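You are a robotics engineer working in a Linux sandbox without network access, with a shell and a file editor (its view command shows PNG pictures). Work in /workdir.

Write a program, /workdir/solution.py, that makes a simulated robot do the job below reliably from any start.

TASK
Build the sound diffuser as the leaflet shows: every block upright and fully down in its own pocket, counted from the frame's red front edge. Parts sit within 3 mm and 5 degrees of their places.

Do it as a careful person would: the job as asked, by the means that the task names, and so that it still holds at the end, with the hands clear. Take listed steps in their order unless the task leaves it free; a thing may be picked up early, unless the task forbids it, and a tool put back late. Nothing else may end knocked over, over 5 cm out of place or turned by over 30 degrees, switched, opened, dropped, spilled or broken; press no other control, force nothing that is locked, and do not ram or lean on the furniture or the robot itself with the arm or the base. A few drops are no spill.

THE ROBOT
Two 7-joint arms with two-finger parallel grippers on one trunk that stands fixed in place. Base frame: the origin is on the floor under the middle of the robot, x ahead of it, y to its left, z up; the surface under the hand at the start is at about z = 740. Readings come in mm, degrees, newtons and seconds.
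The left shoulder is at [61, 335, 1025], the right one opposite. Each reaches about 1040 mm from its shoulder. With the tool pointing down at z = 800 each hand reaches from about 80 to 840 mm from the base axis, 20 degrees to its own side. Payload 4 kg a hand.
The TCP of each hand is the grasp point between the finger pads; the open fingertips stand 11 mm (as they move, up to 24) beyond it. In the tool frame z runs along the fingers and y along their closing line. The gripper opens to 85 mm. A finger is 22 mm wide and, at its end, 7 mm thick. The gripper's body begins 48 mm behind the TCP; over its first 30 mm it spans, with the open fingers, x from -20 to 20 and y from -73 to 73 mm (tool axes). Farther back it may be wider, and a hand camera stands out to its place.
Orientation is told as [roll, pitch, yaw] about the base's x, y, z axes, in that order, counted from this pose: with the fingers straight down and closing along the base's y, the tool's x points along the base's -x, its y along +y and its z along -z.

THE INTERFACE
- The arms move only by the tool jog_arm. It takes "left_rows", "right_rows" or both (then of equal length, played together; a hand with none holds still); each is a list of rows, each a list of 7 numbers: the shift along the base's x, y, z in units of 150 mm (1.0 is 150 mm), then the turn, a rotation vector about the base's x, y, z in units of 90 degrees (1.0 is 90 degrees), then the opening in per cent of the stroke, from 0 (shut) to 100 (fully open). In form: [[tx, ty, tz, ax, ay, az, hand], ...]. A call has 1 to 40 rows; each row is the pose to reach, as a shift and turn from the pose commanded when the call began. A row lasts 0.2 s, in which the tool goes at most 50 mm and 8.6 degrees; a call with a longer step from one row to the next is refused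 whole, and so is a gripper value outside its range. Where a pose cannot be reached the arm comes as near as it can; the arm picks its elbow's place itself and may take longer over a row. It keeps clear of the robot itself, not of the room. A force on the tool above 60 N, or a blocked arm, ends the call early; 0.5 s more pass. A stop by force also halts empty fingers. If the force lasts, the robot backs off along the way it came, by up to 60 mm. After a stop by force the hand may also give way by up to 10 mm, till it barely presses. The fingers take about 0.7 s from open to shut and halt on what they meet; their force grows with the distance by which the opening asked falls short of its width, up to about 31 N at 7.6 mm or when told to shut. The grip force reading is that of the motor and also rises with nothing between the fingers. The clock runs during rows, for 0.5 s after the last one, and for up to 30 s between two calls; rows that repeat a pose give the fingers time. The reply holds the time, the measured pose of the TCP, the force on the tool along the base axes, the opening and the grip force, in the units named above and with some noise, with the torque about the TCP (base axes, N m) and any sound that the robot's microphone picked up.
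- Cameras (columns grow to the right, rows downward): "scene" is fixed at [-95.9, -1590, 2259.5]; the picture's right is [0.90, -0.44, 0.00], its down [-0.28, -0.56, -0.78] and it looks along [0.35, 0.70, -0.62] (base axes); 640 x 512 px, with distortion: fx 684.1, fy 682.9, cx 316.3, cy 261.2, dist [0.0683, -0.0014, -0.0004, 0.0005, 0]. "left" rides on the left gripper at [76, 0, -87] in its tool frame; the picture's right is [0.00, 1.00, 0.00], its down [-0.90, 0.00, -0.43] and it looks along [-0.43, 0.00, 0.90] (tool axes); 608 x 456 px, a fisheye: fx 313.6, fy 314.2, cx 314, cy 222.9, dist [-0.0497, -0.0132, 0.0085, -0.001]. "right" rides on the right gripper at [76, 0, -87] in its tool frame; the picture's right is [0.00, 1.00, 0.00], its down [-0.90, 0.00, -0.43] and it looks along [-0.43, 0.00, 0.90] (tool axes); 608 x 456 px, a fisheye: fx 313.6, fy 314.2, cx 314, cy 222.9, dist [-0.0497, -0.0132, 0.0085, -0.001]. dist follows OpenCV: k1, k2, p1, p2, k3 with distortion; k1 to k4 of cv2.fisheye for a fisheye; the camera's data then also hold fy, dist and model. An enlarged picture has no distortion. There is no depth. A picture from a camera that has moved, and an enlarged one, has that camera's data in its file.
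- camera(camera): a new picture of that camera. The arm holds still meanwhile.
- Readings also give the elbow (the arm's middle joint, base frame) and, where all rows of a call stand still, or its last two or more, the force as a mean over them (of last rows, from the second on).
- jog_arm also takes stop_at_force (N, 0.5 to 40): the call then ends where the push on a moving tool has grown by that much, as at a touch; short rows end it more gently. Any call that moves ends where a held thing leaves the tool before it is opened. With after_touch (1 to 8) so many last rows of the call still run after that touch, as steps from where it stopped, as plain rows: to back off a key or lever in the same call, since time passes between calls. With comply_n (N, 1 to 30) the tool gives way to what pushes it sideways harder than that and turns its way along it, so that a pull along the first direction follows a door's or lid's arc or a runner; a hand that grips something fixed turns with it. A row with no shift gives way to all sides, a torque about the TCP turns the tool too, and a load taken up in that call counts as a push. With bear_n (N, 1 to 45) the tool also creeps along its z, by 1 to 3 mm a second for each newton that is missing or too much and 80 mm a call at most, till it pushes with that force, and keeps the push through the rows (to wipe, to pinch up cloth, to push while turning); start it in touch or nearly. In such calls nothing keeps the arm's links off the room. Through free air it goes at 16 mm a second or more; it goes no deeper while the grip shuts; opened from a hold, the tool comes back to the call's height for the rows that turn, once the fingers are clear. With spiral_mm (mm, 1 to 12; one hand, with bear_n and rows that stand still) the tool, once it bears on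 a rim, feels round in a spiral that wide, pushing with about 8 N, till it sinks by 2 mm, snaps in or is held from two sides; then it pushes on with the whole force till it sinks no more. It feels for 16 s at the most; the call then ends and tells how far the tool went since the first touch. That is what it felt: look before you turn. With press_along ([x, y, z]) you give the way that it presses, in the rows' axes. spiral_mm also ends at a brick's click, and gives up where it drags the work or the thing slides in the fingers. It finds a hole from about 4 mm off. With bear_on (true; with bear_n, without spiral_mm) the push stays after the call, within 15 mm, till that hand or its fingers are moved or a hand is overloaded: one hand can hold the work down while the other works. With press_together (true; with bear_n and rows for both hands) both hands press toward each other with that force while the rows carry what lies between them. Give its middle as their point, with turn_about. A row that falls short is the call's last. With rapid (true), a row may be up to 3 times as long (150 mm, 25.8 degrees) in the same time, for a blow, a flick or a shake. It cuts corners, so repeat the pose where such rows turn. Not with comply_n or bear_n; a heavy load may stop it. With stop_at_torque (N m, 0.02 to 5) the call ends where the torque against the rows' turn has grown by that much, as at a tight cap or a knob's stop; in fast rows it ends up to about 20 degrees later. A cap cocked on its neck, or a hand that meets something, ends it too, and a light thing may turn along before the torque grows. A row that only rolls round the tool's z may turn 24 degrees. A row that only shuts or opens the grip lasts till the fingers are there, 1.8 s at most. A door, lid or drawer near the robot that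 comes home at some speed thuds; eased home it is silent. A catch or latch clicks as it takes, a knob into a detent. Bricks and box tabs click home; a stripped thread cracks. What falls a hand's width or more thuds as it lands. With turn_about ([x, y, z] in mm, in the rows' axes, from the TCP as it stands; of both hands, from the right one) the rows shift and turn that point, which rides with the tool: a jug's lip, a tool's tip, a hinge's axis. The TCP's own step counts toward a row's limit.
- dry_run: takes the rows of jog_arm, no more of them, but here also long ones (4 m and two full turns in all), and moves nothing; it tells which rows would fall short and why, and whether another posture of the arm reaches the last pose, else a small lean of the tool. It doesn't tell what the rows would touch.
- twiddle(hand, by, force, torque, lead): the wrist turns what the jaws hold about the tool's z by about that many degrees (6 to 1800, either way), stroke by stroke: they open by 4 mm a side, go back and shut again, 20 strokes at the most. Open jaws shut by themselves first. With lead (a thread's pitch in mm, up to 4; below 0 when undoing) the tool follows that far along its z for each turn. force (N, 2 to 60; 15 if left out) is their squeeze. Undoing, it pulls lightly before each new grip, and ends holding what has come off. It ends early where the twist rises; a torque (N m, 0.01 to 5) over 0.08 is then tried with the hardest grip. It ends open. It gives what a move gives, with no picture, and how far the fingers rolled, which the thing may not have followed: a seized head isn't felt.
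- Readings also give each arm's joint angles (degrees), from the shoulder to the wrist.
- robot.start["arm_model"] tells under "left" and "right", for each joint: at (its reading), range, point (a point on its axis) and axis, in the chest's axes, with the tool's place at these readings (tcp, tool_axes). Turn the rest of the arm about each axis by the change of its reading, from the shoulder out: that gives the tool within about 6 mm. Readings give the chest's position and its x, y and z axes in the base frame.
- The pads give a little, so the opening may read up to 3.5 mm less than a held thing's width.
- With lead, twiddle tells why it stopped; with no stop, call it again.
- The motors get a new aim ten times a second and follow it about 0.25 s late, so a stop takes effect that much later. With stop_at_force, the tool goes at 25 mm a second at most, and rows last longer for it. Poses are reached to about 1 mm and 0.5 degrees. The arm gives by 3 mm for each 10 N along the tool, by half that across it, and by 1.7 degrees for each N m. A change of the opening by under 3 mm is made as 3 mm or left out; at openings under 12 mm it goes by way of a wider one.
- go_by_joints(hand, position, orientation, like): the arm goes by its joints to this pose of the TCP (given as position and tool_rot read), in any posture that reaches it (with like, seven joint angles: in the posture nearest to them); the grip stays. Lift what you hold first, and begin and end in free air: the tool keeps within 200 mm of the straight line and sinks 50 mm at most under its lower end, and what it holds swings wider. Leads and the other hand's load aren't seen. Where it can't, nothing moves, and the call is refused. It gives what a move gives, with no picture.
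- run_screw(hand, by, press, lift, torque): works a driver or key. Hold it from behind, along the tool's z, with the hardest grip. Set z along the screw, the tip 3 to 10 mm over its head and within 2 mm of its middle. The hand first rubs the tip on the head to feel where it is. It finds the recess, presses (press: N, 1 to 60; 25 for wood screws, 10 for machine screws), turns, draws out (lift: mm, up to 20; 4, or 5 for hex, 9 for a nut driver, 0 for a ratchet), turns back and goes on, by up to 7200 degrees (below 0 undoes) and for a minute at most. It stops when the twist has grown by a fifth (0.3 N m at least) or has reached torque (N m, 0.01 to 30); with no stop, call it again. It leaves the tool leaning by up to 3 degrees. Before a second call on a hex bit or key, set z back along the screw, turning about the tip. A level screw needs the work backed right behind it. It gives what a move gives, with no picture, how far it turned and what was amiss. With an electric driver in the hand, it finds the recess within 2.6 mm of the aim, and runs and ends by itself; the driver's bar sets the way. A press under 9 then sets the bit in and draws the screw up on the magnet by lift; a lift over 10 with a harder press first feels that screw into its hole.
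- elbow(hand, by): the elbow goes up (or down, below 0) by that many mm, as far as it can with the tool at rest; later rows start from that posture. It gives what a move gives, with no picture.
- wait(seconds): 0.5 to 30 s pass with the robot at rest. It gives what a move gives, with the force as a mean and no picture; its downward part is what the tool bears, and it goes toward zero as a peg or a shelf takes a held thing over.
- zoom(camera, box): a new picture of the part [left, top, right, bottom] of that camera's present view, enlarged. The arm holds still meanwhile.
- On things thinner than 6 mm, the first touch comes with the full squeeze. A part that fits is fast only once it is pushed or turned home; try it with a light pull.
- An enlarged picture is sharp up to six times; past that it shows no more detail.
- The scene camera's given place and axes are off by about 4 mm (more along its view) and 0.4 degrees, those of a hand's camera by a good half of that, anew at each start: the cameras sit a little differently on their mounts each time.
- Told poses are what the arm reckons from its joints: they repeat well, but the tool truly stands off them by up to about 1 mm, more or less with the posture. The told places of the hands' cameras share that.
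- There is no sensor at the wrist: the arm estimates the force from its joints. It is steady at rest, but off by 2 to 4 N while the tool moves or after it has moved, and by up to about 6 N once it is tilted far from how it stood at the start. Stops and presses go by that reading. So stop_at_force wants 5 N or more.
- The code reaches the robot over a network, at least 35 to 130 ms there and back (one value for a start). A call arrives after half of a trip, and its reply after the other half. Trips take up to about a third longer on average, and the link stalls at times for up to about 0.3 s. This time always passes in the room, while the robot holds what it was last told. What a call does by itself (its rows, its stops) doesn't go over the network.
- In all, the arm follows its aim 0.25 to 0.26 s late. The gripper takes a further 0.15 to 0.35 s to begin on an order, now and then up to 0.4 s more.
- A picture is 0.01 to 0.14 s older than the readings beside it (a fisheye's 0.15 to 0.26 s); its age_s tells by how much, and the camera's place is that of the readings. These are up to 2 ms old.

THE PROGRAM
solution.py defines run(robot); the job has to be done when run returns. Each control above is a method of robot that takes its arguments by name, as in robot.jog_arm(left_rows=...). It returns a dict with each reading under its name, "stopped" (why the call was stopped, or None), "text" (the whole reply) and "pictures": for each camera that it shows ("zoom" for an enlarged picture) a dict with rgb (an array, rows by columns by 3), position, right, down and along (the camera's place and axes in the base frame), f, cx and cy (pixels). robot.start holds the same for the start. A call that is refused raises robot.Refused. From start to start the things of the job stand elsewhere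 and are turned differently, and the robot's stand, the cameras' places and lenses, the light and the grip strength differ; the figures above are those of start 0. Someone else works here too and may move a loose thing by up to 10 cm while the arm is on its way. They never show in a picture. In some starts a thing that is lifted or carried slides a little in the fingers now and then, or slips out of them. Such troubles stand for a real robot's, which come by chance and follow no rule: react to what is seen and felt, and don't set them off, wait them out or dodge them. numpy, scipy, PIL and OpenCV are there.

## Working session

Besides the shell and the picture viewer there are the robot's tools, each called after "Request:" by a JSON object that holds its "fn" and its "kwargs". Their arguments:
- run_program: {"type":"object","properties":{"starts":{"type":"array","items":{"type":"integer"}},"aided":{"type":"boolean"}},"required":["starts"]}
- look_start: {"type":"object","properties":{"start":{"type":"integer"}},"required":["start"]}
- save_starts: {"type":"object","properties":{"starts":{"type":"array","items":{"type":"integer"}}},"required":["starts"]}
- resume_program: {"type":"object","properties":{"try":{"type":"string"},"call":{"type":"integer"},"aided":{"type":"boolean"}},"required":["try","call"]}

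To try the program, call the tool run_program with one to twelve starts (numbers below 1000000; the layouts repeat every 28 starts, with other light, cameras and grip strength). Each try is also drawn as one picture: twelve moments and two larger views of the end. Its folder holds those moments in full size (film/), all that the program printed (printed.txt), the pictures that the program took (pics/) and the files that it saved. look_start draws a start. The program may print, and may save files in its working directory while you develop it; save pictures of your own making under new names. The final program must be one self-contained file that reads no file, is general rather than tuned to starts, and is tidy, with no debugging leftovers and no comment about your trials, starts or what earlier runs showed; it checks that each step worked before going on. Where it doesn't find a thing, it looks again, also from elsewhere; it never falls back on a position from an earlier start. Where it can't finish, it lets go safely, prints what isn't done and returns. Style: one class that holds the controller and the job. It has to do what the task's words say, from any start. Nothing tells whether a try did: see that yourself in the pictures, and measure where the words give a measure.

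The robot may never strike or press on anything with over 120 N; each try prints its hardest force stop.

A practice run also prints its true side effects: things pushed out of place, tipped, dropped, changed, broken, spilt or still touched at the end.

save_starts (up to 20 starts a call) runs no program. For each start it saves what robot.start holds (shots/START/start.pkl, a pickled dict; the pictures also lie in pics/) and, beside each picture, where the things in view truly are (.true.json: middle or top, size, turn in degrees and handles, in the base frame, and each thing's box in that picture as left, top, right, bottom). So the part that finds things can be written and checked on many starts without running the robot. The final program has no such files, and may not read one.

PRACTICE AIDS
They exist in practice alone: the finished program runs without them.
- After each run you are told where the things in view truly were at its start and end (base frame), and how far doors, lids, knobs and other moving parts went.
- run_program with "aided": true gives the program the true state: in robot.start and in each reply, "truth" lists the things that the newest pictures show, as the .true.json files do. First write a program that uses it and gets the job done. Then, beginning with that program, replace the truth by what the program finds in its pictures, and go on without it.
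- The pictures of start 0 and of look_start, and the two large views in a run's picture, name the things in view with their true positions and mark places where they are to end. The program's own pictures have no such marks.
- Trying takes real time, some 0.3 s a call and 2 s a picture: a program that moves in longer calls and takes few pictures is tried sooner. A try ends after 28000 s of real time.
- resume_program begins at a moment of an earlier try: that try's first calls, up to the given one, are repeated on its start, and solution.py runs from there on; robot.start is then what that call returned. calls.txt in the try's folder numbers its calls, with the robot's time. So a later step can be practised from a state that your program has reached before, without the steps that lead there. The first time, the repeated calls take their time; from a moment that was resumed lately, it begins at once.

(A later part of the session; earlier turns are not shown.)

```bash
cd /workdir; cat src/d_controller.py | sed -n 1,370p
```

```text
# ---------------------------------------------------------------- the controller

class Dropped(Exception):
    """The held block has left the fingers."""


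class DiffuserBuilder:
    """Drives the arms, keeps track of the frame and the blocks, and does the job."""

    def __init__(self, robot):
        start = robot.start
        self.robot = robot
        self.reading = start
        self.shoulder = {hand: np.array(start["chest position"])
                         + np.array(start["arm_model"][hand]["point"][1]) @ np.array(start["chest axes"])
                         for hand in HANDS}
        self.gains = {hand: white_balance(start["pictures"][hand]) for hand in HANDS}
        self.mount = dict.fromkeys(HANDS, ORIGIN)  # how each camera truly sits, from its told pose
        self.aim = {hand: self.tool(hand) for hand in HANDS}  # the commanded poses
        self.opening = dict.fromkeys(HANDS, STROKE)
        self.hand = "left"  # the hand at work
        self.held = None  # its block, in tool coordinates
        self.avoided = []  # pairs of a hand and a tool pose at which something has failed
        self.borders = None  # of the table
        self.spots = []  # where nothing but blocks or the frame may stand on the table
        self.frame = None
        self.plan = {}
        self.leaflet = []
        self.loose = []
        self.filled = {}
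        self.inspected = set()  # kinds
        self.doubted = []  # cells whose block is sought because the pictures did not bear it out
        self.hemmed = None  # the loose block for which room is being made
        self.emptied = set()  # cells whose block has been taken out to make room
        self.last_seen = None  # where a missing block is sought first
        self.lost = 0  # how many blocks the last search did not find

    # ------------------------------------------------------------ what stands on the table

    def seated_blocks(self):
        return [changed(seated(kind, cell, self.frame), cell=cell) for cell, kind in self.filled.items()]

    def things(self, but=None):
        board = frame_boxes(self.frame) + self.seated_blocks() if self.frame else []
        return [thing for thing in board + self.leaflet + self.loose if not but or any(thing.centre != but.centre)]

    def held_block(self):
        return [carried(self.held, self.tool())] if self.held else []

    def empty_cells(self, kind):
        return [cell for cell in CELLS if self.plan[cell] == kind and cell not in self.filled]

    def missing(self):
        """The kinds of the blocks that are unaccounted for, one entry for each block."""
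        known = [block.kind for block in self.loose + self.held_block()] + list(self.filled.values())
        return list((Counter(self.plan.values()) - Counter(known)).elements())

    def ceiling(self):
        """The height above which the hand and its block move freely; a missing block may lie on top of others."""
        tops = [TABLE + max(HEIGHTS.values())] + [top_of(block) for block in self.loose + self.seated_blocks()]
        return max(tops) + HEADROOM + SIDE * bool(self.missing())

    def avoid(self, way):
        self.avoided.append((self.hand, way.tool))

    def forget(self, block):
        self.loose = [other for other in self.loose if other is not block]
        self.last_seen = block.centre

    # ------------------------------------------------------------ moving

    def tool(self, hand=None):
        hand = hand or self.hand
        turn = Rotation.from_euler("xyz", self.reading[f"{hand}_tool_rot"], degrees=True)
        return pose(self.reading[f"{hand}_position"], turn.as_matrix() @ TOOL_AT_ZERO)

    def width(self):
        return self.reading[f"{self.hand}_opening"]

    def rows(self, path):
        aim, opening = self.aim[self.hand], 100 * self.opening[self.hand] / STROKE
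        rows = [np.r_[(stop.centre - aim.centre) / 150, turn_between(aim.axes, stop.axes) / 90, opening] for stop in path]
        return {f"{self.hand}_rows": np.array(rows).tolist()}

    def note(self, reply, goal):
        """Takes in the reply to a move, makes sure that a held block is still there, and tells whether the move ran out."""
        self.reading = reply
        self.aim[self.hand] = self.tool() if reply["stopped"] else goal
        if reply["stopped"]: dbg("stopped", reply["stopped"][8:70], self.tool().centre)  # DBG
        if self.held and (reply["stopped"] or self.width() < SIDE - 5):
            if self.robot.wait(seconds=0.5)[f"{self.hand}_opening"] < SIDE - 12:
                dbg("DROPPED", self.held.kind, self.tool().centre, self.width())  # DBG
                self.held, self.last_seen, self.opening[self.hand] = None, self.tool().centre, RELEASE
                raise Dropped
        return not reply["stopped"]

    def play(self, path, **options):
        return self.note(self.robot.jog_arm(**self.rows(path), **options), path[-1])

    def move(self, *goals, step=45):
        """Goes through free air and lets the arm come to rest; tells whether it arrived."""
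        path = [stop for start, end in zip((self.aim[self.hand], *goals), goals) for stop in line(start, end, step)]
        parts = np.array_split(np.array(path), np.ceil(len(path) / 14))
        parts[-1] = [*parts[-1], path[-1], path[-1]]
        if not all(self.play(part) for part in parts):
            return False
        distance, angle = apart(self.tool(), path[-1])
        if distance > 4 or angle > 2.5:
            dbg("short", self.hand, path[-1].centre, distance, angle, self.reading[f"{self.hand}_joint angles"])  # DBG
            self.aim[self.hand] = self.tool()
            return False
        return True

    def feel(self, goal, step=20):
        """Goes straight down to the goal unless it meets something; returns how far above the goal it ended."""
        start = self.aim[self.hand]
        if not self.play(line(start, goal, step), stop_at_force=TOUCH) and apart(self.tool(), start)[1] < 1.5:
            share = (start.centre[2] - self.tool().centre[2]) / (start.centre[2] - goal.centre[2])
            self.aim[self.hand] = changed(goal, centre=start.centre + share * (goal.centre - start.centre))
        return self.tool().centre[2] - goal.centre[2]

    def set_fingers(self, opening):
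        self.opening[self.hand] = opening
        self.play([self.aim[self.hand]] * 2)

    def load(self):
        """The boxes of the hand and of what it holds, in tool coordinates."""
        return hand_boxes(SIDE) + ([self.held] if self.held else [])

    def above(self, tool):
        """The pose straight above a tool pose from which the hand can travel."""
        lowest = min(bottom_of(carried(box, tool)) for box in self.load())
        return shifted(tool, UP * max(0.0, self.ceiling() - lowest))

    def rise(self):
        """Goes straight up to the height for travel, if the hand is lower."""
        for _ in range(3):
            goal = self.above(self.aim[self.hand])
            if goal.centre[2] < self.aim[self.hand].centre[2] + 3 or self.move(goal, step=25):
                break

    def route(self, start, goal):
        """Corners of a way to the goal that leads over all blocks and in front of the leaflet."""
        points = np.concatenate([skin(box, 30) for box in self.load()])
        for back in (0, 60, 120, 200):
            middle = line(start, goal, 1000)
            middle = changed(middle[len(middle) // 2], centre=(start.centre + goal.centre) / 2 - [back, 0, 0])
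            stops = [start, middle, goal] if back else [start, goal]
            path = [stop for one, two in zip(stops, stops[1:]) for stop in line(one, two, 40)]
            lift = UP * max(self.above(stop).centre[2] - stop.centre[2] for stop in path)
            if all(clearance(stop.centre + lift + points @ stop.axes.T, self.leaflet) > 15 for stop in path[:-1]):
                break
        return stops[1:] if lift[2] < 5 else [shifted(stop, lift) for stop in stops] + [goal]

    def travel(self, goal):
        """Goes over everything to the goal, or to the pose above it; tells whether it arrived."""
        self.rise()
        goal = self.above(goal)
        if self.move(*self.route(self.aim[self.hand], goal)):
            return True
        return not self.reading["stopped"] and self.straighten() and self.move(*self.route(self.aim[self.hand], goal))

    def straighten(self):
        """Draws the hand back and up, and takes the arm by its joints to its plain posture; tells whether it could."""
        self.rise()
        x, y, z = self.aim[self.hand].centre
        self.move(changed(self.aim[self.hand], centre=np.array([min(x, READY[0] + 60), y, max(z, READY[2] - 40)])))
        if self.tool().centre[2] < self.above(self.tool()).centre[2] - 5:
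            return False
        goal = pose(READY * [1, HANDS[self.hand], 1], attitude(0, 20))
        angles = Rotation.from_matrix(goal.axes @ TOOL_AT_ZERO).as_euler("xyz", degrees=True)
        was = self.reading[f"{self.hand}_joint angles"]  # DBG
        try:
            reply = self.robot.go_by_joints(hand=self.hand, position=goal.centre.tolist(), orientation=angles.tolist(),
                                            like=list(POSTURE))
        except self.robot.Refused:
            dbg("straighten refused", was)  # DBG
            return False
        dbg("straighten", self.hand, np.int32(was), np.int32(reply[f"{self.hand}_joint angles"]))  # DBG
        return self.note(reply, goal)

    def park(self):
        self.travel(pose(PARKING * [1, HANDS[self.hand], 1], attitude(0, 25)))

    def use(self, hand):
        """Makes this the hand at work, with the other one out of its way and its arm not wound up."""
        if hand != self.hand:
            self.park()
            self.hand = hand
        angles = np.array(self.reading[f"{hand}_joint angles"])
        if (np.abs(angles - POSTURE) > LEEWAY).any() or min(angles[1], angles[5]) < -12:
            self.straighten()

    def rehearse(self, *ways):
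        """Tells whether the arm can follow these approaches in turn, if need be after straightening it."""
        for straightened in (False, True):
            path = [self.aim[self.hand]]
            for way in ways:
                path += [*line(path[-1], way.high, 150)[::-3][::-1], way.tool, way.high]
                reply = self.robot.dry_run(**self.rows(path[1:]))
                if "row" in str(reply.get(f"{self.hand} hand would fall short")):
                    dbg("rehearse", reply["text"][:150], way.tool.centre, bearing(way.tool.axes[:, 0]))  # DBG
                    break
            else:
                return True
            if not straightened:
                self.straighten()
        self.avoid(way)
        return False

    # ------------------------------------------------------------ looking

    def look(self, box=None):
        """A picture from the working hand, or an enlarged part of it."""
        hand = self.hand
        reply = self.robot.zoom(camera=hand, box=box) if box else self.robot.camera(camera=hand)
        cover = [carried(part, self.tool()) for part in finger_boxes(self.width())]
        view = make_view(reply["pictures"]["zoom" if box else hand], self.gains[hand], cover)
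        view.hand, view.camera = hand, carried(self.mount[hand], view.told)
        return view

    def survey(self, places, height=1010.0):
        """Views from above these places, each by the nearer hand."""
        views = []
        for x, y in sorted(places, key=lambda place: (place[1] > 0) != (self.hand == "left")):
            self.use("left" if y > 0 else "right")
            self.rise()
            self.opening[self.hand] = STROKE
            self.travel(pose([x, y, height], attitude(0, 30)))
            views.append(self.look())
        return views

    def survey_table(self, round_number):
        """Views of the whole table, from other places in each round."""
        shift = (0, 45, -45)[round_number % 3]
        return self.survey([(x + shift, side * (y - shift)) for side in HANDS.values()
                            for x, y in ((420, 450), (420, 170), (610, 170), (610, 450))])

    def survey_round(self, point):
        """Views from four sides of a point."""
        x, y = np.clip(point[:2] - [30, 0], [450, -480], [690, 480])
        return self.survey([(x - 70, y - 90), (x + 60, y - 90), (x + 60, y + 90), (x - 70, y + 90)], height=960)

    def calibrate(self, hand):
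        """Measures on the empty frame how a hand's camera sits; tells whether all views agree on the frame."""
        self.use(hand)
        side, views = HANDS[hand], []
        outward = bearing(self.frame.centre - self.shoulder[hand])
        for swing, lean, height in ((0, 35, 935), (-55, 25, 900), (55, 25, 900), (15 * side, 15, 890)):
            heading = outward + swing
            goal = pose([*(self.frame.centre - level(heading) * (15 + lean))[:2], height], attitude(heading, lean))
            while self.strain(hand, goal) == np.inf and goal.centre[0] > 400:
                goal = shifted(goal, -15 * level(outward))
            self.travel(goal)
            views.append(self.look(FRAME_ZOOM))
        self.mount[hand] = fit_mount(self.frame, views)
        self.frame = fit_frame(self.frame, {}, views, [])
        dbg("mount", hand, self.mount[hand].centre, turn_between(np.eye(3), self.mount[hand].axes), self.frame.support)  # DBG
        supports = [fit_frame(self.frame, {}, [view], [], spread=(0,) * 6, reaches=(1.5,)).support for view in views]
        dbg("  supports", np.array(supports))  # DBG
        return min(supports) > 0.3

    def read_leaflet(self):
        """Reads the plan from several places till two readings agree, and notes where the leaflet stands."""
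        readings = []
        for ahead, aside, lean in LEAFLET_VIEWS:
            self.travel(pose(self.frame.centre + [ahead, aside, 310], attitude(0, lean)))
            seen = read_plan(self.look(LEAFLET_ZOOM))
            dbg("plan", seen and (seen.sureness, ["".join(seen.plan[c, r][0] for c in range(5)) for r in (3, 2, 1, 0)]))  # DBG
            if seen:
                readings.append(seen)
                agreeing = [other for other in readings if other.plan == seen.plan]
                if len(agreeing) > 1:
                    self.plan, self.leaflet = seen.plan, [leaflet_box(agreeing)]
                    return
        raise RuntimeError("the leaflet's plan could not be read")

    def prepare(self):
        """Finds the frame, measures the cameras, reads the leaflet, and finds the blocks and the spare places."""
        for self.hand in HANDS:
            self.straighten()
        for round_number in range(3):
            views = self.survey_table(round_number)
            self.frame = find_frame(views, FRAME_AREA, {})
            dbg("frame", self.frame and (self.frame.centre, bearing(self.frame.axes[:, 0]), self.frame.support))  # DBG
            if self.frame and all(map(self.calibrate, sorted(HANDS, key=lambda hand: hand != self.hand))):
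                break
        else:
            raise RuntimeError("the frame was not found")
        self.read_leaflet()
        dbg("leaflet", self.leaflet[0].centre, self.leaflet[0].axes[:, 2])  # DBG
        for view in views:
            view.camera = carried(self.mount[view.hand], view.told)
        self.borders = table_borders(views)
        for block in find_standing(views, self.things()):
            if block.kind in self.missing():
                self.loose.append(block)
        for spot in sorted(table_grid(SPARE_AREA, 50).reshape(-1, 3), key=lambda spot: np.linalg.norm(spot - HANDY)):
            if not colour_share(pose(spot, np.eye(3), half=np.array([50, 50, 0])), "table", views, self.things()) < 0.75:
                self.spots.append(spot)
        dbg("missing", self.missing(), len(self.spots))  # DBG

    def locate_frame(self, views):
        """Measures the frame anew, seeking it if it has been moved; tells whether the views show it."""
        others = self.loose + self.held_block()
        frame = shifted(self.frame, UP * (TABLE - self.frame.centre[2]))
        frame = fit_frame(frame, self.filled, views, others, spread=(10, 10, 1, 0, 0, 5))
        if frame.visible < 40:
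            return False
        if not frame_shown(frame, self.filled, views, others):
            dbg("frame not shown", frame.support, frame.visible)  # DBG
            frame = find_frame(views, area_round(self.frame.centre, 320), self.filled, others)
            if not frame or not frame_shown(frame, self.filled, views, others):
                return False
        self.frame = frame
        return True

    def track(self, block, views, closely=False):
        """Measures a loose block anew. It is forgotten, and False returned, if the views show that it isn't there.

        A block on the table that is looked at closely is also forgotten if its edges aren't found.
        """
        others = self.things(but=block)
        fitted = refit_block(block, views, others)
        if fitted.visible > 20 and fitted.support > 0.55 and not shown_absent(fitted, views, others):
            block.centre, block.axes = fitted.centre, fitted.axes
        elif shown_absent(block, views, others) or closely and on_table(block) and fitted.support < 0.4:
            dbg("gone", block.kind, block.centre, fitted.support, fitted.visible, colour_share(block, block.kind, views, others), colour_share(block, "table", views, others))  # DBG
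            self.forget(block)
            return False
        return True

    def sits_in(self, cell, views):
        place = seated(self.plan[cell], cell, self.frame)
        return sits(place, views, self.things(but=place))

    def review(self, views, area):
        """Brings what is known up to date with these views, and finds missing blocks in the area."""
        self.locate_frame(views)
        for block in list(self.loose):
            self.track(block, views)
        for kind in self.missing():
            block = find_fallen(views, area, kind, self.things(), self.borders)
            if block:
                cell = min(self.empty_cells(kind), key=lambda cell: apart(seated(kind, cell, self.frame), block)[0])
                dbg("found", block.kind, block.centre, tilt_of(block), block.support, on_table(block))  # DBG
                if apart(seated(kind, cell, self.frame), block)[0] < 6 and self.sits_in(cell, views):
                    dbg("  in its pocket", cell)  # DBG
                    self.filled[cell] = kind
                else:
                    self.loose.append(block)
        self.lost = min(self.lost, len(self.missing()))
        dbg("missing", self.missing())  # DBG

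    def search(self):
        """Seeks newly missing blocks, first round the place where one was last seen and then on the whole table.

        A block that was merely doubted and turns up nowhere else is taken to be in its pocket.
        """
        for round_number in range(4):
            if len(self.missing()) <= self.lost:
                break
            if round_number % 2 == 0:
                point = self.last_seen if round_number == 0 and self.last_seen is not None else self.frame.centre
                self.review(self.survey_round(point), area_round(point, 300))
            else:
                self.review(self.survey_table(round_number), TABLE_AREA)
        for cell in self.doubted:
            if self.plan[cell] in self.missing():
                self.filled[cell] = self.plan[cell]
```

```bash
cd /workdir; cat src/d_controller.py | sed -n 371,723p; cat src/z_dev.py tmp/inject.py
```

```text
        self.doubted, self.lost = [], len(self.missing())

    # ------------------------------------------------------------ choosing the next move

    def strain(self, hand, tool):
        """How awkward a tool pose is for an arm with its elbow up; infinite where the arm can't take it."""
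        arm = tool.centre - WRIST * tool.axes[:, 2] - self.shoulder[hand]
        length, swing = np.linalg.norm(arm), wrapped(bearing(tool.axes[:, 0]) - bearing(arm))
        askew = tool.axes[2, 2] > -0.45 or abs(tool.axes[2, 1]) > 0.45
        if askew or not 320 < length < 715 or arm[0] < 120 or abs(swing) > 105:
            return np.inf
        dip = np.arccos((FOREARM ** 2 + length ** 2 - UPPER_ARM ** 2) / (2 * FOREARM * length)) - np.arcsin(arm[2] / length)
        bend = np.degrees(np.arccos((level(bearing(arm)) * np.cos(dip) - UP * np.sin(dip)) @ tool.axes[:, 2]))
        if bend > 103 or any(hand == other and np.less(apart(tool, failed), (15, 5)).all()
                             for other, failed in self.avoided):
            return np.inf
        return (max(0.0, length - 620) / 80) ** 2 + (swing / 100) ** 2 + (max(0.0, bend - 75) / 20) ** 2

    def approaches(self, place, grips, openings):
        """For each hand, the best of these grips on a block at the place, with its tool pose, opening and cost."""
        things, lift, best = self.things(but=place), UP * (self.ceiling() - bottom_of(place)), {}
        for grip in grips:
            if any(way.cost < grip.cost for way in best.values()):
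                break
            tool = carried(grip, place)
            high = shifted(tool, lift)
            strains = {hand: self.strain(hand, tool) + self.strain(hand, high) for hand in HANDS}
            shut = hand_clearance(tool, SIDE, things) if min(strains.values()) < np.inf else 0
            for opening in openings if shut > 2 else ():
                room = min(shut, hand_clearance(tool, opening, things + [place]))
                for hand, strain in strains.items():
                    cost = grip.cost + strain + 6 / room if room > 2 else np.inf
                    if cost < (best[hand].cost if hand in best else np.inf):
                        best[hand] = SimpleNamespace(tool=tool, high=high, grip=grip, opening=opening, cost=cost)
                if room >= min(shut, 10):
                    break
        return best

    def ways(self, place, openings):
        """The approaches to the end of a block at a place, by hand and lean."""
        return {(hand, lean): way for lean in LEANS
                for hand, way in self.approaches(place, end_grips(place.kind, lean), openings).items()}

    def transfer(self, block, picks, puts, cell=None):
        """The cheapest move that takes a block and puts it down with the same hand and grip, or None."""
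        moves = [SimpleNamespace(block=block, hand=hand, pick=pick, put=puts[hand, lean], cell=cell, spot=None,
                                 cost=pick.cost + puts[hand, lean].cost + ((lean - 18) / 22) ** 2)
                 for (hand, lean), pick in picks.items() if (hand, lean) in puts]
        return min(moves, key=lambda move: move.cost, default=None)

    def spare_spots(self, kind, axes=np.eye(3)):
        """A block at each free place on the table, the handiest first."""
        things = self.things()
        blocks = (laid_flat(block_at(kind, spot, axes)) for spot in self.spots)
        return (block for block in blocks if clearance(skin(block, 20), things) > 35)

    def detour(self, block, picks, pockets):
        """A move of a block to a free place from which it can go on to one of the pockets, or None."""
        for spot in itertools.islice(self.spare_spots(block.kind), 25 if picks and any(pockets) else 0):
            ways = self.ways(spot, PICK_OPENINGS[:1])
            move = self.transfer(block, picks, ways)
            if move and any(self.transfer(spot, ways, puts) for puts in pockets):
                return changed(move, spot=spot)
        return None

    def salvage(self, block):
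        """A move that takes a block in any pose with any grip, to put it on a free place; or None."""
        moves = [SimpleNamespace(block=block, hand=hand, pick=pick, put=None, cell=None, spot=None, cost=pick.cost)
                 for hand, pick in self.approaches(block, rough_grips(block), ROUGH_OPENINGS).items()]
        return min(moves, key=lambda move: move.cost, default=None)

    def make_room(self, place):
        """A move that takes away a block which stands close to a place and about as high or higher; or None."""
        self.hemmed, points = place, skin(place, 10)
        near = [other for other in self.loose + [block for block in self.seated_blocks() if block.cell not in self.emptied]
                if other is not place and clearance(points, [other]) < 65 and top_of(other) > top_of(place) - 15]
        near.sort(key=lambda other: clearance(points, [other]) - top_of(other) / 3)
        return next(filter(None, map(self.salvage, near)), None)

    def moves(self, kind):
        """What can be done next for a step, the best first; an entry is None where that can't be done."""
        for block in self.loose:
            if block is self.hemmed or not on_table(block):
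                yield self.salvage(block) or self.make_room(block)
        blocks = [block for block in self.loose if block.kind == kind and on_table(block)]
        if not blocks:
            return
        cells = self.empty_cells(kind)
        places = [seated(kind, cell, self.frame) for cell in cells]
        picks = [self.ways(block, PICK_OPENINGS) if tilt_of(block) < 45 else {} for block in blocks]
        pockets = [{} if overlapping(place, self.loose) else self.ways(place, [RELEASE]) for place in places]
        table = [[self.transfer(block, ways, puts, cell) for cell, puts in zip(cells, pockets)]
                 for block, ways in zip(blocks, picks)]
        pairs = zip(*linear_sum_assignment([[move.cost if move else 100 for move in row] for row in table]))
        yield from sorted(filter(None, (table[i][j] for i, j in pairs)),
                          key=lambda move: move.cost + 3 * (move.hand != self.hand))
        for block, ways in zip(blocks, picks):
            yield self.detour(block, ways, pockets)
        for block in blocks if any(pockets) else ():
            yield self.salvage(block) or self.make_room(block)
        for place, puts in zip(places, pockets):
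            yield None if puts else self.make_room(place)

    # ------------------------------------------------------------ picking up

    def pick(self, move):
        """Looks at the move's block and its neighbours, grips it and lifts it; tells whether it is held."""
        block, self.opening[self.hand] = move.block, move.pick.opening
        if not self.travel(move.pick.tool):
            return False
        view = self.look()
        was = block.centre  # DBG
        near = [other for other in self.loose if apart(other, block)[0] < 200]
        if not all([self.track(other, [view], closely=other is block) for other in near]):
            return False
        way = self.approaches(block, [move.pick.grip], PICK_OPENINGS if move.put else ROUGH_OPENINGS).get(self.hand)
        dbg("  look", block.centre - was, way and way.opening)  # DBG
        if not way:
            return False

        self.opening[self.hand] = way.opening
        if self.move(self.above(way.tool)) and self.feel(way.tool) < 3 and self.play([way.tool] * 2):
            self.set_fingers(0.0)
            self.held = self.gripped(block, roughly=not move.put)
            if not self.held:
                self.set_fingers(way.opening)
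        self.forget(block)
        self.rise()
        return bool(self.held)

    def gripped(self, block, roughly):
        """The block's pose in the fingers that have just shut on it; None if they don't hold it as meant."""
        expected = squeezed(relative(block, self.tool()))
        dbg("  width", self.width())  # DBG
        if roughly:
            return expected if SIDE - 8 < self.width() < 1.5 * SIDE else None
        if not SIDE - 4 < self.width() < SIDE + 1.5:
            return None
        view = changed(self.look(GRIP_ZOOM), cover=[])
        block = fit_held(carried(expected, self.tool()), view, self.things(but=block), (3, 1, 0))
        held = relative(block, self.tool())
        dbg("  grip", relative(held, expected).centre, block.support, block.visible)  # DBG
        return held if block.support > 0.4 and apart(held, expected)[0] < 5 else None

    def watch_slide(self, view):
        """Measures how far the held block has slid down in the fingers."""
        expected, = self.held_block()
        block = fit_held(expected, view, self.things(), (0.3, 0.3, 3))
        dbg("  slide", relative(block, expected).centre, block.support, block.visible)  # DBG
        if block.support > 0.6:
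            self.held = shifted(self.held, self.held.axes[:, 2] * relative(block, expected).centre[2])

    # ------------------------------------------------------------ putting down

    def way_to(self, place):
        """The best approach by which the working hand brings its block to a place, or None."""
        return self.approaches(place, turns_of(relative(ORIGIN, self.held)), [RELEASE]).get(self.hand)

    def hover(self, place):
        """Takes the held block to just short of a place, so that the camera sees it; returns the view, or None."""
        way = self.way_to(place)
        if not way:
            return None
        if not self.travel(shifted(way.tool, -45 * level(bearing(way.tool.axes[:, 0])))):
            self.avoid(way)
            return None
        return self.look()

    def tool_for(self, place):
        """The tool pose that brings the held block to a place by the least turn."""
        return carried(relative(ORIGIN, self.held), nearest_alike(place, self.held_block()[0].axes))

    def release(self):
        self.held = None
        self.set_fingers(max(RELEASE, self.width() + 12))

    def resting_places(self):
        """Free places for the held block: where it stands upright, then where it lies ready to be stood up."""
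        for turns in ([[0, 0, 0]], [[0, 90, 0], [90, 0, 0]]):
            options = [(way.cost + np.linalg.norm(spot.centre - HANDY) / 200, spot) for turn in turns
                       for spot in self.spare_spots(self.held.kind, turned(turn)) if (way := self.way_to(spot))]
            spots = [spot for _, spot in sorted(options, key=lambda option: option[0])[:8]]
            yield from (spot for spot in spots if (move := self.salvage(spot)) and can_stand_up(move.pick.grip))
        yield from spots

    def set_down(self, spot=None):
        """Puts the held block on this or another free place of the table, and measures it there."""
        for spot in itertools.chain([spot] if spot else [], self.resting_places()):
            way = self.way_to(spot)
            if way and self.rehearse(way) and self.travel(way.tool) and self.feel(shifted(way.tool, -3 * UP)) < 18:
                dbg("  set down", spot.centre, tilt_of(spot), self.tool().centre[2] - way.tool.centre[2], round(np.degrees(np.arcsin(way.tool.axes[2, 0]))), round(bearing(way.tool.axes[:, 0])))  # DBG
                self.release()
                self.loose.append(spot)
                self.rise()
                self.track(spot, [self.look()], closely=True)
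                return
        raise RuntimeError("no free place was reached to put a block down")

    def line_up(self, place, offset):
        """Brings the held block's foot over the pocket, allowing for how the tool truly stands."""
        self.move(shifted(self.tool_for(place), offset), step=10)
        for share in (1.0, 0.7):
            block = nearest_alike(self.held_block()[0], place.axes)
            miss = (place.centre + offset - block.centre + block.axes[:, 2] * block.half[2]) * [1, 1, 0]
            if np.abs(miss).max() < 0.6:
                break
            self.move(shifted(self.aim[self.hand], share * miss * (np.abs(miss) > 0.5)))

    def look_closely(self):
        """From close over the frame, measures it finely; returns the view, or None if it isn't where it was."""
        view = self.look(POCKET_ZOOM)
        frame = fit_frame(self.frame, self.filled, [view], self.loose + self.held_block(),
                          spread=(1, 1, 0.7, 0, 0, 0.2), reaches=(3, 2, 1.5))
        dbg("  low", relative(frame, self.frame).centre, apart(frame, self.frame)[1], frame.support, frame.visible)  # DBG
        if frame.support < 0.3 and frame.visible > 40:
            return None
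        self.frame = frame
        return view

    def insert(self, cell):
        """From just over the rim, measures, aims and lowers the held block; tells whether it went home."""
        for along, aside in NUDGES:
            view = self.look_closely()
            if not view:
                break
            self.watch_slide(view)
            place, heading = seated(self.held.kind, cell, self.frame), bearing(self.tool().axes[:, 0])
            self.line_up(place, along * level(heading) + aside * level(heading + 90) + UP * OVER_RIM)
            over = self.aim[self.hand]
            self.feel(shifted(over, -UP * (OVER_RIM + 1)), step=2)
            gap = bottom_of(self.held_block()[0]) - bottom_of(place)
            dbg("  insert", along, aside, "gap", gap, self.reading[f"{self.hand}_ft_force"])  # DBG
            if gap < 3.5:
                return True
            self.move(over, step=10)
        return False

    def reach_rim(self, cell):
        """Carries the held block to just over its pocket, wherever the frame now stands; tells whether it got there."""
        for _ in range(4):
            before = self.frame
            view = self.hover(seated(self.held.kind, cell, self.frame))
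            if not view:
                continue
            self.watch_slide(view)
            if not self.locate_frame([view]):
                self.travel(shifted(self.aim[self.hand], [-80, 0, 50]))
                self.locate_frame([view, self.look()])
                continue
            dbg("  hover", relative(self.frame, before).centre, apart(self.frame, before)[1])  # DBG
            goal = self.tool_for(seated(self.held.kind, cell, self.frame))
            if apart(self.frame, before)[0] > 15 or hand_clearance(goal, SIDE, self.things()) < 0.5:
                continue
            over = shifted(goal, UP * OVER_RIM)
            if self.move(self.above(goal)) and self.feel(over) < 3 and self.play([over] * 2):
                return True
        return False

    def place(self, cell):
        """Seats the held block in its pocket; tells whether it went home and was let go."""
        kind = self.held.kind
        self.inspected.discard(kind)
        if not (self.reach_rim(cell) and self.insert(cell)):
            return False
        self.release()
        self.filled[cell], self.last_seen = kind, self.tool().centre
        view = self.look_closely()
        if view and self.sits_in(cell, [view]) is False:
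            dbg("not seated", cell)  # DBG
            del self.filled[cell]
        self.rise()
        return True

    # ------------------------------------------------------------ the job

    def carry_out(self, move):
        """Makes a move. A block that doesn't go home is put back on the table, and the frame is looked over."""
        dbg(int(self.reading["clock"]), move.block.kind, move.block.centre, "->", move.cell or move.spot and move.spot.centre, move.hand, round(np.degrees(np.arcsin(move.pick.tool.axes[2, 0]))), round(np.degrees(np.arcsin(move.pick.tool.axes[2, 1]))), round(bearing(move.pick.tool.axes[:, 0])), move.put and round(bearing(move.put.tool.axes[:, 0])), move.cost)  # DBG
        self.use(move.hand)
        if not self.rehearse(*filter(None, (move.pick, move.put))):
            return
        if cell := vars(move.block).pop("cell", None):
            del self.filled[cell]
            self.emptied.add(cell)
            self.loose.append(move.block)
        with suppress(Dropped):
            if not self.pick(move):
                self.avoid(move.pick)
            elif not move.cell:
                self.set_down(move.spot)
            elif not self.place(move.cell):
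                self.avoid(move.put)
                self.set_down()
                self.review(self.survey_round(self.frame.centre), area_round(self.frame.centre, 300))

    def inspect(self, kind):
        """At the end of a step, looks at the frame from three places for blocks that are not home."""
        x, y = self.frame.centre[:2]
        views = []
        for back, aside, lean in ((150, -60, 25), (150, 60, 25), (60, 0, 30)):
            self.travel(pose([x - back, y + aside, 975], attitude(0, lean)))
            views.append(self.look(FRAME_ZOOM))
        for cell in list(self.filled) if self.locate_frame(views) else ():
            home = self.sits_in(cell, views)
            if home is False or home is None and self.plan[cell] == kind:
                dbg("unseated", cell, home)  # DBG
                self.last_seen = seated(self.filled.pop(cell), cell, self.frame).centre
                self.doubted += [cell] if home is None else []
        self.inspected.add(kind)

    def build(self):
        """Takes the leaflet's steps in their order; one at which nothing can be done is left after three fresh looks."""
        self.prepare()
        chances = dict.fromkeys(HEIGHTS, 3)
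        for _ in range(MOVES):
            self.search()
            steps = [kind for kind in HEIGHTS if chances[kind] and (self.empty_cells(kind) or kind not in self.inspected)]
            if not steps:
                return
            if not self.empty_cells(steps[0]):
                self.inspect(steps[0])
            elif move := next(filter(None, self.moves(steps[0])), None):
                self.carry_out(move)
            else:
                dbg("no move", steps[0])  # DBG
                chances[steps[0]] -= 1
                self.avoided.clear()
                self.review(self.survey_table(chances[steps[0]]), TABLE_AREA)

    def leave(self):
        """Lets go of what is held, low over the table if no place is found for it, and takes the hands away."""
        with suppress(Dropped):
            if self.held:
                with suppress(RuntimeError):
                    self.set_down()
            if self.held:
                self.feel(shifted(self.aim[self.hand], UP * (TABLE - bottom_of(self.held_block()[0]))))
                self.release()
        self.park()

    def run(self):
        try:
            self.build()
        except (RuntimeError, self.robot.Refused) as reason:
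            print(f"Stopped: {reason}.")
            dbg(traceback.format_exc())  # DBG
        self.leave()
        empty = [f"column {column + 1}, row {row + 1}" for column, row in CELLS if (column, row) not in self.filled]
        print(f"Not done: no block is seated in {'; '.join(empty)}." if empty else "All blocks are seated.")


def run(robot):
    DiffuserBuilder(robot).run()


# ---- development wrapper
import pickle, traceback, time
np.set_printoptions(suppress=True, precision=2, linewidth=200)
_LOG = open("debug.txt", "w")
LIMIT, SEARCHES = 1800, 20
_COUNT = {"search": 0}
def dbg(*a):
    if a[0] == "missing": _COUNT["search"] += 1
    print(*[round(float(x), 2) if isinstance(x, (float, np.floating)) else x for x in a], file=_LOG, flush=True)
class _Proxy:
    def __init__(s, robot):
        s._r = robot; s.start = robot.start; s.Refused = robot.Refused; s.f = open("log.pkl", "wb"); s.n = 0
        s._put("start", {}, robot.start)
    def _put(s, name, kw, r):
        r = dict(r)
        if r.get("pictures"):
            r["pictures"] = {k: {**p, "rgb": cv2.imencode(".png", p["rgb"])[1]} for k, p in r["pictures"].items()}
        pickle.dump((name, kw, r), s.f); s.f.flush()
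    def __getattr__(s, name):
        def call(**kw):
            s.n += 1
            try: r = getattr(s._r, name)(**kw)
            except s.Refused as e:
                s._put(name, kw, {"refused": str(e)}); raise
            s._put(name, kw, r)
            if r.get("clock", 0) > LIMIT or _COUNT["search"] > SEARCHES: raise SystemError("dev limit")
            if name in ("camera", "zoom"): _LOG.write(f"[{s.n}]")
            return r
        return call
def run(robot):
    t0 = time.time()
    b = DiffuserBuilder(_Proxy(robot))
    try: b.run()
    except Exception: dbg(traceback.format_exc()); print(traceback.format_exc()[-600:])
    print("clock", b.reading["clock"], "real", round(time.time() - t0))
LIMIT, SEARCHES = 2600, 40
_S = {}
_hover, _carry = DiffuserBuilder.hover, DiffuserBuilder.carry_out
def _setup(self):
    if not _S:
        r = _S["rng"] = np.random.default_rng(int(abs(self.robot.start["left_position"][0] * 1000 + self.robot.start["right_position"][1] * 10)) + SEED)
        _S["drops"] = {int(r.integers(1, 5)), int(r.integers(5, 10)), int(r.integers(10, 15)), int(r.integers(15, 18)), int(r.integers(18, 20))}
        _S["shift"] = int(r.integers(0, 20)) if r.random() < 0.5 else -1
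def hover(self, place):
    view = _hover(self, place); r = _S["rng"]
    if view and len(self.filled) in _S["drops"]:
        _S["drops"].discard(len(self.filled))
        goal = self.above(self.tool_for(place))
        goal = shifted(goal, np.array([*r.normal(size=2) * r.choice([2, 15, 30]), 0]))
        self.move(goal)
        dbg("INJECT drop", self.held.kind, relative(self.held_block()[0], self.frame).centre, len(self.filled))
        self.held = None; self.set_fingers(46.0); self.robot.wait(seconds=1)
        self.last_seen, self.opening[self.hand] = self.tool().centre, RELEASE
        raise Dropped
    return view
def carry_out(self, move):
    _setup(self); r = _S["rng"]
    if len(self.filled) == _S["shift"] and move.cell:
        _S["shift"] = -1
        by = level(r.uniform(0, 360)) * r.uniform(30, 90)
        dbg("INJECT shift", by)
        self.frame = changed(self.frame, centre=self.frame.centre + by, axes=turned(UP * r.uniform(-15, 15)) @ self.frame.axes)
    _carry(self, move)
DiffuserBuilder.hover, DiffuserBuilder.carry_out = hover, carry_out
SEED = 0
```

```bash
cd /workdir; cat src/b_vision.py | sed -n 1,330p
```

```text
# ---------------------------------------------------------------- pictures

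def ramp(values, start, end):
    return np.clip((values - start) / (end - start), 0.0, 1.0)


def balanced(raw, gains):
    """The colours without the camera's cast; red and green that bright light has cut off are restored from blue."""
    red, green, blue = np.moveaxis(raw * gains, -1, 0)
    red_cut, green_cut = np.moveaxis(ramp(raw[..., :2].astype(float), 244, 252), -1, 0)
    green = np.maximum(green, 1.33 * blue * red_cut * green_cut)
    red = np.maximum(red, green * (1.1 + 0.55 * ramp(green / (blue + 1), 1.45, 1.65)) * red_cut)
    return np.stack([red, green, blue], -1).astype(np.float32)


def colour_classes(rgb):
    """How much each pixel looks like each material, from 0 to 1, by its chromaticity and brightness."""
    logs = np.log(rgb + 4.0)
    redness, yellowness = logs[..., 0] - logs[..., 1], logs[..., 1] - logs[..., 2]
    value = rgb.max(-1)
    hue, strength = np.degrees(np.arctan2(yellowness, redness)), np.hypot(redness, yellowness)
    woody = ramp(hue, 46, 53) * ramp(hue, 92, 82) * ramp(redness, 0.44, 0.36) * ramp(yellowness, 0.85, 0.7)
    glow = redness + 0.12 * np.log((value + 4.0) / 100.0)
    teal = ramp(-redness, 0.17, 0.27) * ramp(yellowness + 0.6 * redness, 0.16, 0.06) * ramp(value, 12, 20)
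    return {
        "cream": woody * ramp(strength, 0.13, 0.2) * ramp(strength, 0.62, 0.46) * ramp(value, 55, 80),
        "orange": ramp(hue, 14, 22) * ramp(hue, 72, 66) * ramp(glow, 0.36, 0.44),
        "teal": teal,
        "brown": (ramp(hue, 5, 15) * ramp(hue, 55, 49) * ramp(redness, 0.12, 0.2) * ramp(glow, 0.46, 0.38)
                  * ramp(value, 12, 20)),
        "wood": woody * ramp(strength, 0.2, 0.32) * ramp(value, 30, 50),
        "red": ramp(hue, 28, 21) * ramp(hue, -15, -5) * ramp(redness, 0.4, 0.55) * ramp(value, 45, 65),
        "table": ramp(yellowness, 0.14, 0.08) * ramp(redness, 0.11, 0.05) * (1 - teal) * ramp(value, 35, 55),
        "any": np.ones_like(value),
        "hue": hue,
        "strength": strength,
    }


def white_balance(picture):
    """Gains that take a camera's colour cast out, judged by the blue-grey table."""
    rgb = cv2.blur(picture["rgb"].astype(np.float32), (5, 5)).reshape(-1, 3)
    logs = np.log(rgb + 4.0)
    table = (rgb.min(1) > 50) & (logs[:, 0] - logs[:, 2] < 0.15) & (np.abs(logs[:, 0] - logs[:, 1]) < 0.2)
    if table.mean() < 0.05:
        return np.ones(3)
    return np.exp(np.array([-0.07, 0.0, 0.025]) - np.median(logs[table] - logs[table, 1:2], 0))


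def make_view(picture, gains, cover):
    """A picture ready for measuring; cover holds the boxes of the hand that are in its way."""
    rgb = cv2.GaussianBlur(balanced(picture["rgb"], gains), (0, 0), 0.7)
    told = pose(picture["position"], np.column_stack([picture[key] for key in ("right", "down", "along")]))
    told.axes = Rotation.from_matrix(told.axes).as_matrix()
    return SimpleNamespace(
        rgb=rgb, colours=colour_classes(cv2.GaussianBlur(rgb, (0, 0), 0.7)), told=told, camera=told,
        focal=np.array([picture["f"], picture.get("fy", picture["f"])]),
        middle=np.array([picture["cx"], picture["cy"]]) - 0.5,
        fisheye=picture["dist"] if picture.get("model") == "fisheye" else None, cover=cover)


def project(view, points):
    local = (points - view.camera.centre) @ view.camera.axes
    flat, depth = local[..., :2], local[..., 2:]
    if view.fisheye is None:
        return view.middle + view.focal * flat / np.maximum(depth, 1e-3)
    radius = np.maximum(np.linalg.norm(flat, axis=-1, keepdims=True), 1e-6)
    angle = np.arctan2(radius, depth)
    bent = angle * np.polyval([*view.fisheye[::-1], 1.0], np.minimum(angle, 1.3) ** 2)
    return view.middle + view.focal * flat * bent / radius


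def pixel_rays(view):
    """The direction in which each pixel of a fisheye view looks, row by row."""
    rows, columns = view.rgb.shape[:2]
    flat = (np.dstack(np.meshgrid(np.arange(columns), np.arange(rows))).reshape(-1, 2) - view.middle) / view.focal
    angles = np.linspace(0, 1.3, 60)
    angle = np.interp(np.linalg.norm(flat, axis=1), angles * np.polyval([*view.fisheye[::-1], 1.0], angles ** 2), angles)
    return np.column_stack([unit(flat) * np.sin(angle)[:, None], np.cos(angle)]) @ view.camera.axes.T


def in_picture(view, points, margin=3):
    pixels = project(view, points)
    inside = ((pixels > margin) & (pixels < np.array(view.rgb.shape[1::-1]) - 1 - margin)).all(-1)
    return inside & (unit(points - view.camera.centre) @ view.camera.axes[:, 2] > 0.6)


def sample(image, pixels):
    """The image's values at an array of pixel positions with two leading axes."""
    return cv2.remap(image, pixels.astype(np.float32), None, cv2.INTER_LINEAR, borderValue=0)


# ---------------------------------------------------------------- fitting outlines

def edges_of(points, along, outward, colour, faint=False, play=0.0):
    """Edge points that have the colour on their inner side and may be off by the play.

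    A faint edge may have the colour on its outer side too.
    """
    return SimpleNamespace(points=points, along=np.broadcast_to(along, points.shape),
                           outward=np.broadcast_to(outward, points.shape), colour=colour, faint=faint, play=play)


def facing(box, eye, axis, side):
    """The cosine of the angle under which the eye sees a face of the box."""
    normal = side * box.axes[:, axis]
    return unit(eye - box.centre - normal * box.half[axis]) @ normal


def box_outline(box, eye, spacing=4.0, play=0.0, silhouette=False):
    """The outline of the faces of a box that show their colour to the eye, or else its silhouette."""
    core = box.half - ROUNDING
    cosines = {(axis, side): facing(box, eye, axis, side) for axis in range(3) for side in (-1, 1)}
    parts = []
    for (front, front_side), (back, back_side) in itertools.permutations(cosines, 2):
        better, worse = cosines[front, front_side], cosines[back, back_side]
        if front == back or not worse < (0.01 if silhouette else GLARE) <= better:
            continue
        if 0.6 < worse * 2 * box.half[front] < 2.5 and not silhouette:
            continue  # the silhouette runs too close beside this edge to be told from it
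        axis, up, out = 3 - front - back, front_side * box.axes[:, front], back_side * box.axes[:, back]
        middle = box.centre + up * core[front] + out * core[back]
        normal = np.cross(box.axes[:, axis], unit(middle - eye))
        count = max(3, int(2 * core[axis] * np.linalg.norm(normal) / spacing))
        normal = unit(normal) * np.sign(normal @ out)
        middle = middle + ROUNDING * (unit(up + out) if worse > 0.02 else normal)
        points = middle + np.linspace(-1, 1, count)[:, None] * (core[axis] - 3) * box.axes[:, axis]
        colour = "any" if silhouette and better < GLARE + 0.15 else box.kind
        parts.append(edges_of(points, box.axes[:, axis], normal, colour, silhouette or worse > 0.02, play))
    return parts


def frame_outline(frame, eye, filled):
    """The edges of the board, of the empty pockets' floors and of the seated blocks."""
    local = (eye - frame.centre) @ frame.axes
    board, grid = frame_boxes(frame)
    parts = [only(part, ~hidden(part.points, eye, [grown(grid, 2)])) for part in box_outline(board, eye, spacing=8.0)]
    steps = np.linspace(-14, 14, 6)[:, None]
    for cell in CELLS:
        if cell in filled:
            parts += box_outline(seated(filled[cell], cell, frame), eye, spacing=6.0, play=0.45)
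            continue
        middle = pocket_middle(cell)
        for side in np.array([[1.0, 0, 0], [0, 1, 0], [-1, 0, 0], [0, -1, 0]]):
            slope = ((local - middle) @ side - POCKET / 2) / (local[2] - SHOULDER)
            if slope < 0.5:
                point = middle + side * POCKET / 2 + UP * (SHOULDER - FLOOR) * (slope > 0)
                along = np.cross(UP, side)
                points = frame.centre + (point + steps * along) @ frame.axes.T
                parts.append(edges_of(points, frame.axes @ along, frame.axes @ side, "wood"))
    return parts


def only(edges, keep):
    return changed(edges, points=edges.points[keep], along=edges.along[keep], outward=edges.outward[keep])


def trace(view, parts, reach, blockers):
    """Seeks the picture's edges across the expected ones.

    Each row of the result is a visible point with the plane through the eye in which its edge was found.
    """
    eye = view.camera.centre
    points, along, outward = (np.concatenate([getattr(part, key) for part in parts])
                              for key in ("points", "along", "outward"))
    counts = [len(part.points) for part in parts]
    colours, faint, play = (np.repeat([getattr(part, key) for part in parts], counts)
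                            for key in ("colour", "faint", "play"))
    across = unit(np.cross(along, points - eye))
    across *= np.sign((across * outward).sum(1))[:, None]
    pixel = 1 / np.maximum(np.linalg.norm(project(view, points + across) - project(view, points), axis=1), 1e-3)
    seen = in_picture(view, points, 5) & ~hidden(points - across * 1.5 * pixel[:, None], eye, blockers)
    seen &= ~hidden(points, eye, [grown(box, 1.5) for box in view.cover])
    seen &= ~faint | (reach <= 2)
    points, along, across, pixel, colours, faint, play = (
        part[seen] for part in (points, along, across, pixel, colours, faint, play))
    if not len(points):
        return np.zeros((0, 9))

    step = np.maximum(0.6 * pixel, reach / 12)
    offsets = step[:, None] * np.arange(-18, 19)
    profile, own = 0.0, np.zeros(offsets.shape)
    for shift in (-1.3, 0.0, 1.3):
        pixels = project(view, (points + shift * along)[:, None] + offsets[..., None] * across[:, None])
        profile = profile + sample(view.rgb, pixels) / 3
        for colour in set(colours):
            rows = colours == colour
            own[rows] += sample(view.colours[colour], pixels[rows]) / 3
    slope = np.linalg.norm(gaussian_filter1d(profile, 1.0, axis=1, order=1), axis=2)
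    contrast = 4 * slope / (gaussian_filter1d(profile.max(2), 3.0, axis=1) + 25)
    inner = (np.roll(own, 3, axis=1) + np.roll(own, 5, axis=1)) / 2
    outer = (np.roll(own, -3, axis=1) + np.roll(own, -5, axis=1)) / 2
    limit = np.maximum(reach, 1.8 * pixel)[:, None]
    peak = (slope >= np.roll(slope, 1, axis=1)) & (slope > np.roll(slope, -1, axis=1)) & (np.abs(offsets) <= limit)
    border = np.maximum(inner - np.where(faint, 0.3, 0.85)[:, None] * outer, 0)
    score = peak * np.sqrt(contrast) * border * (1 - 0.4 * (offsets / limit) ** 2)
    rows, best = np.arange(len(points)), np.clip(score.argmax(1), 1, 35)
    before, at, after = slope[rows, best - 1], slope[rows, best], slope[rows, best + 1]
    found = offsets[rows, best] + step * np.clip((before - after) / (2 * (before - 2 * at + after) - 1e-6), -1, 1)
    normals = unit(np.cross(along, points + found[:, None] * across - eye))
    misses = (normals * (eye - points)).sum(1)
    noise = np.hypot(np.maximum(0.3, 0.6 * pixel), play)
    return np.column_stack([points, normals, misses, noise, ramp(score[rows, best], 0.08, 0.25)])


def twist_rows(traced, about):
    """How each traced point moves across its edge with a shift and a turn about a point."""
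    return np.column_stack([traced[:, 3:6], np.radians(np.cross(traced[:, :3] - about, traced[:, 3:6]))])


def twisted(thing, twist):
    return changed(thing, centre=thing.centre + twist[:3], axes=turned(twist[3:]) @ thing.axes)


def robust_step(rows, traced, reach, offset, spread):
    """Least squares that ignores stray edges, with a prior that draws the offset back to zero.

    Returns the step and the standard errors. Neighbouring points err alike, so each counts for a quarter.
    """
    misses, noise, trust = traced[:, 6:].T
    step = np.zeros(rows.shape[1])
    for scale in (reach / 2, reach / 3, reach / 5, reach / 8):
        width = np.maximum(scale, noise)
        weights = 0.25 * trust / noise ** 2 / (1 + ((misses - rows @ step) / width) ** 2) ** 2
        normal = rows.T @ (rows * weights[:, None]) + np.diag(spread ** -2.0)
        step = np.linalg.solve(normal, rows.T @ (weights * misses) - offset / spread ** 2)
    return step, np.sqrt(np.diag(np.linalg.inv(normal)))


def fit(thing, outline, views, blockers, spread, reaches=(6, 3, 1.5), basis=np.eye(3)):
    """Moves a thing till its outline lies on the pictures' edges.

    spread tells how far it may shift along and turn about the axes of basis. The result also holds the
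    number of visible points, the share of them that found their edge, and the standard errors.
    """
    spread, offset = np.maximum(np.array(spread, float), 1e-3), np.zeros(6)
    to_base = np.kron(np.eye(2), basis)
    for reach in reaches:
        traced = np.concatenate([trace(view, outline(thing, view.camera.centre), reach, blockers(thing))
                                 for view in views])
        rows = twist_rows(traced, thing.centre) @ to_base
        step, errors = robust_step(rows, traced, reach, offset, spread)
        thing, offset = twisted(thing, to_base @ step), offset + step
    hits = traced[:, 8] * (np.abs(traced[:, 6] - rows @ step) < 2 * traced[:, 7])
    return changed(thing, visible=len(hits), support=hits.sum() / max(len(hits), 1), errors=errors)


def fit_block(block, views, others, spread=(20, 20, 0, 0, 0, 20), **options):
    return fit(block, box_outline, views, lambda _: others, spread, **options)


def fit_frame(frame, filled, views, others, spread=(20, 20, 0, 0, 0, 10), **options):
    def blockers(moved):
        return others + [seated(kind, cell, moved) for cell, kind in filled.items()]
    return fit(frame, lambda moved, eye: frame_outline(moved, eye, filled), views, blockers, spread, **options)


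def stances(block):
    """The block, and where it is nearly a cube, the blocks on other faces that it may be mistaken for."""
    if np.ptp(block.half) > 5:
        return [block]
    others = [changed(block, axes=block.axes @ turned(turn)) for turn in ([90, 0, 0], [0, 90, 0])]
    return [block] + [shifted(other, UP * (bottom_of(block) - bottom_of(other))) for other in others]


def refit_block(block, views, others):
    """Fits a block near where it was: along the table if it rests on it, else in all directions."""
    return fit_block(block, views, others, (10, 10, 0, 0, 0, 10) if on_table(block) else (3, 3, 2, 3, 3, 3))


def fit_held(block, view, others, spread):
    """Fits a held block, which is sought along the axis with the widest spread and taken to keep its attitude."""
    outline = functools.partial(box_outline, spacing=2.5, play=0.35, silhouette=True)
    fits = [fit(shifted(block, by * block.axes[:, np.argmax(spread)]), outline, [view], lambda _: others,
                (*spread, 0, 0, 0), (2, 1.5), block.axes) for by in range(-15, 10, 3)]
    return max(fits, key=lambda fitted: fitted.support - 0.025 * apart(fitted, block)[0])


def colour_share(box, colour, views, others):
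    """How much of what the views see well of a box has the colour; not a number if they see too little of it."""
    values = []
    for view, axis, side in itertools.product(views, range(3), (-1, 1)):
        if facing(box, view.camera.centre, axis, side) > GLARE + 0.1:
            half = np.where(np.arange(3) == axis, 0, np.maximum(box.half - 4, 0))
            points = skin(pose(box.centre + side * box.half[axis] * box.axes[:, axis], box.axes, half=half), 6)
            blockers = [grown(other, 2) for other in others + view.cover]
            seen = points[in_picture(view, points) & ~hidden(points, view.camera.centre, blockers)]
            if len(seen):
                values += list(sample(view.colours[colour], project(view, seen)[None])[0])
    return np.mean(values) if len(values) > 20 else np.nan


def shown_absent(block, views, others):
    """Whether the views show something else in a block's place. Cream in the shade can't be told from bare wood."""
    return (colour_share(block, "table", views, others) > 0.25
            or block.kind != "cream" and colour_share(block, block.kind, views, others) < 0.15)


def sits(place, views, others):
    """Whether the views show a block upright and fully down at its place; None if they leave it open."""
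    home = fit_block(place, views, others, (0.7, 0.7, 0.7, 0.1, 0.1, 1.5), reaches=(2, 1.5))
    free = max((fit_block(stance, views, others, (4,) * 6, reaches=(6, 4, 2, 1.5)) for stance in stances(place)),
               key=lambda block: block.support)
    offsets = [block.centre - place.centre + place.half[2] * (block.axes[:, 2] - UP) for block in (home, free)]
    home_off, free_off = (np.hypot(*offset[:2]) > 2.2 or offset[2] > 3.5 for offset in offsets)
    if len(views) == 1 or home_off or home.support < 0.6 or free_off: dbg("  seat", place.kind, offsets[0], home.support, home.visible, "free", offsets[1], apart(free, place)[1], free.support)  # DBG
    if shown_absent(place, views, others) or free_off and free.visible > 25 and free.support > max(0.75, home.support + 0.2):
        return False
    return True if home.visible > 15 and home.support > 0.5 and not home_off else None


def frame_shown(frame, filled, views, others):
    """Whether the views bear out a fitted frame by its edges, its red edge and the colours of its blocks."""
    blocks = [seated(kind, cell, frame) for cell, kind in filled.items()]
    red = carried(slab(RED_EDGE[:2], RED_EDGE[2:], (FLOOR, FLOOR + 0.5)), frame)
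    absent = [shown_absent(block, views, others + [other for other in blocks if other is not block]) for block in blocks]
    return (frame.support > 0.45 and sum(absent) <= 1 + len(blocks) // 6
            and not colour_share(red, "red", views, others + blocks + frame_boxes(frame)[1:]) < 0.25)


def fit_mount(frame, views):
    """Finds how a camera truly sits on its hand, from views of the empty frame taken in several attitudes."""
    mount, offset = ORIGIN, np.zeros(12)
    spread = np.array([2.5] * 3 + [0.3] * 3 + [20, 20, 0.5, 0.03, 0.03, 10])
    for reach in (8, 5, 3, 1.5, 1.5):
        rows, traces = [], []
        for view in views:
            view.camera = carried(mount, view.told)
            traced = trace(view, frame_outline(frame, view.camera.centre, {}), reach, [])
            traced[:, 8] *= min(1.0, 40 / max(traced[:, 8].sum(), 1))
```

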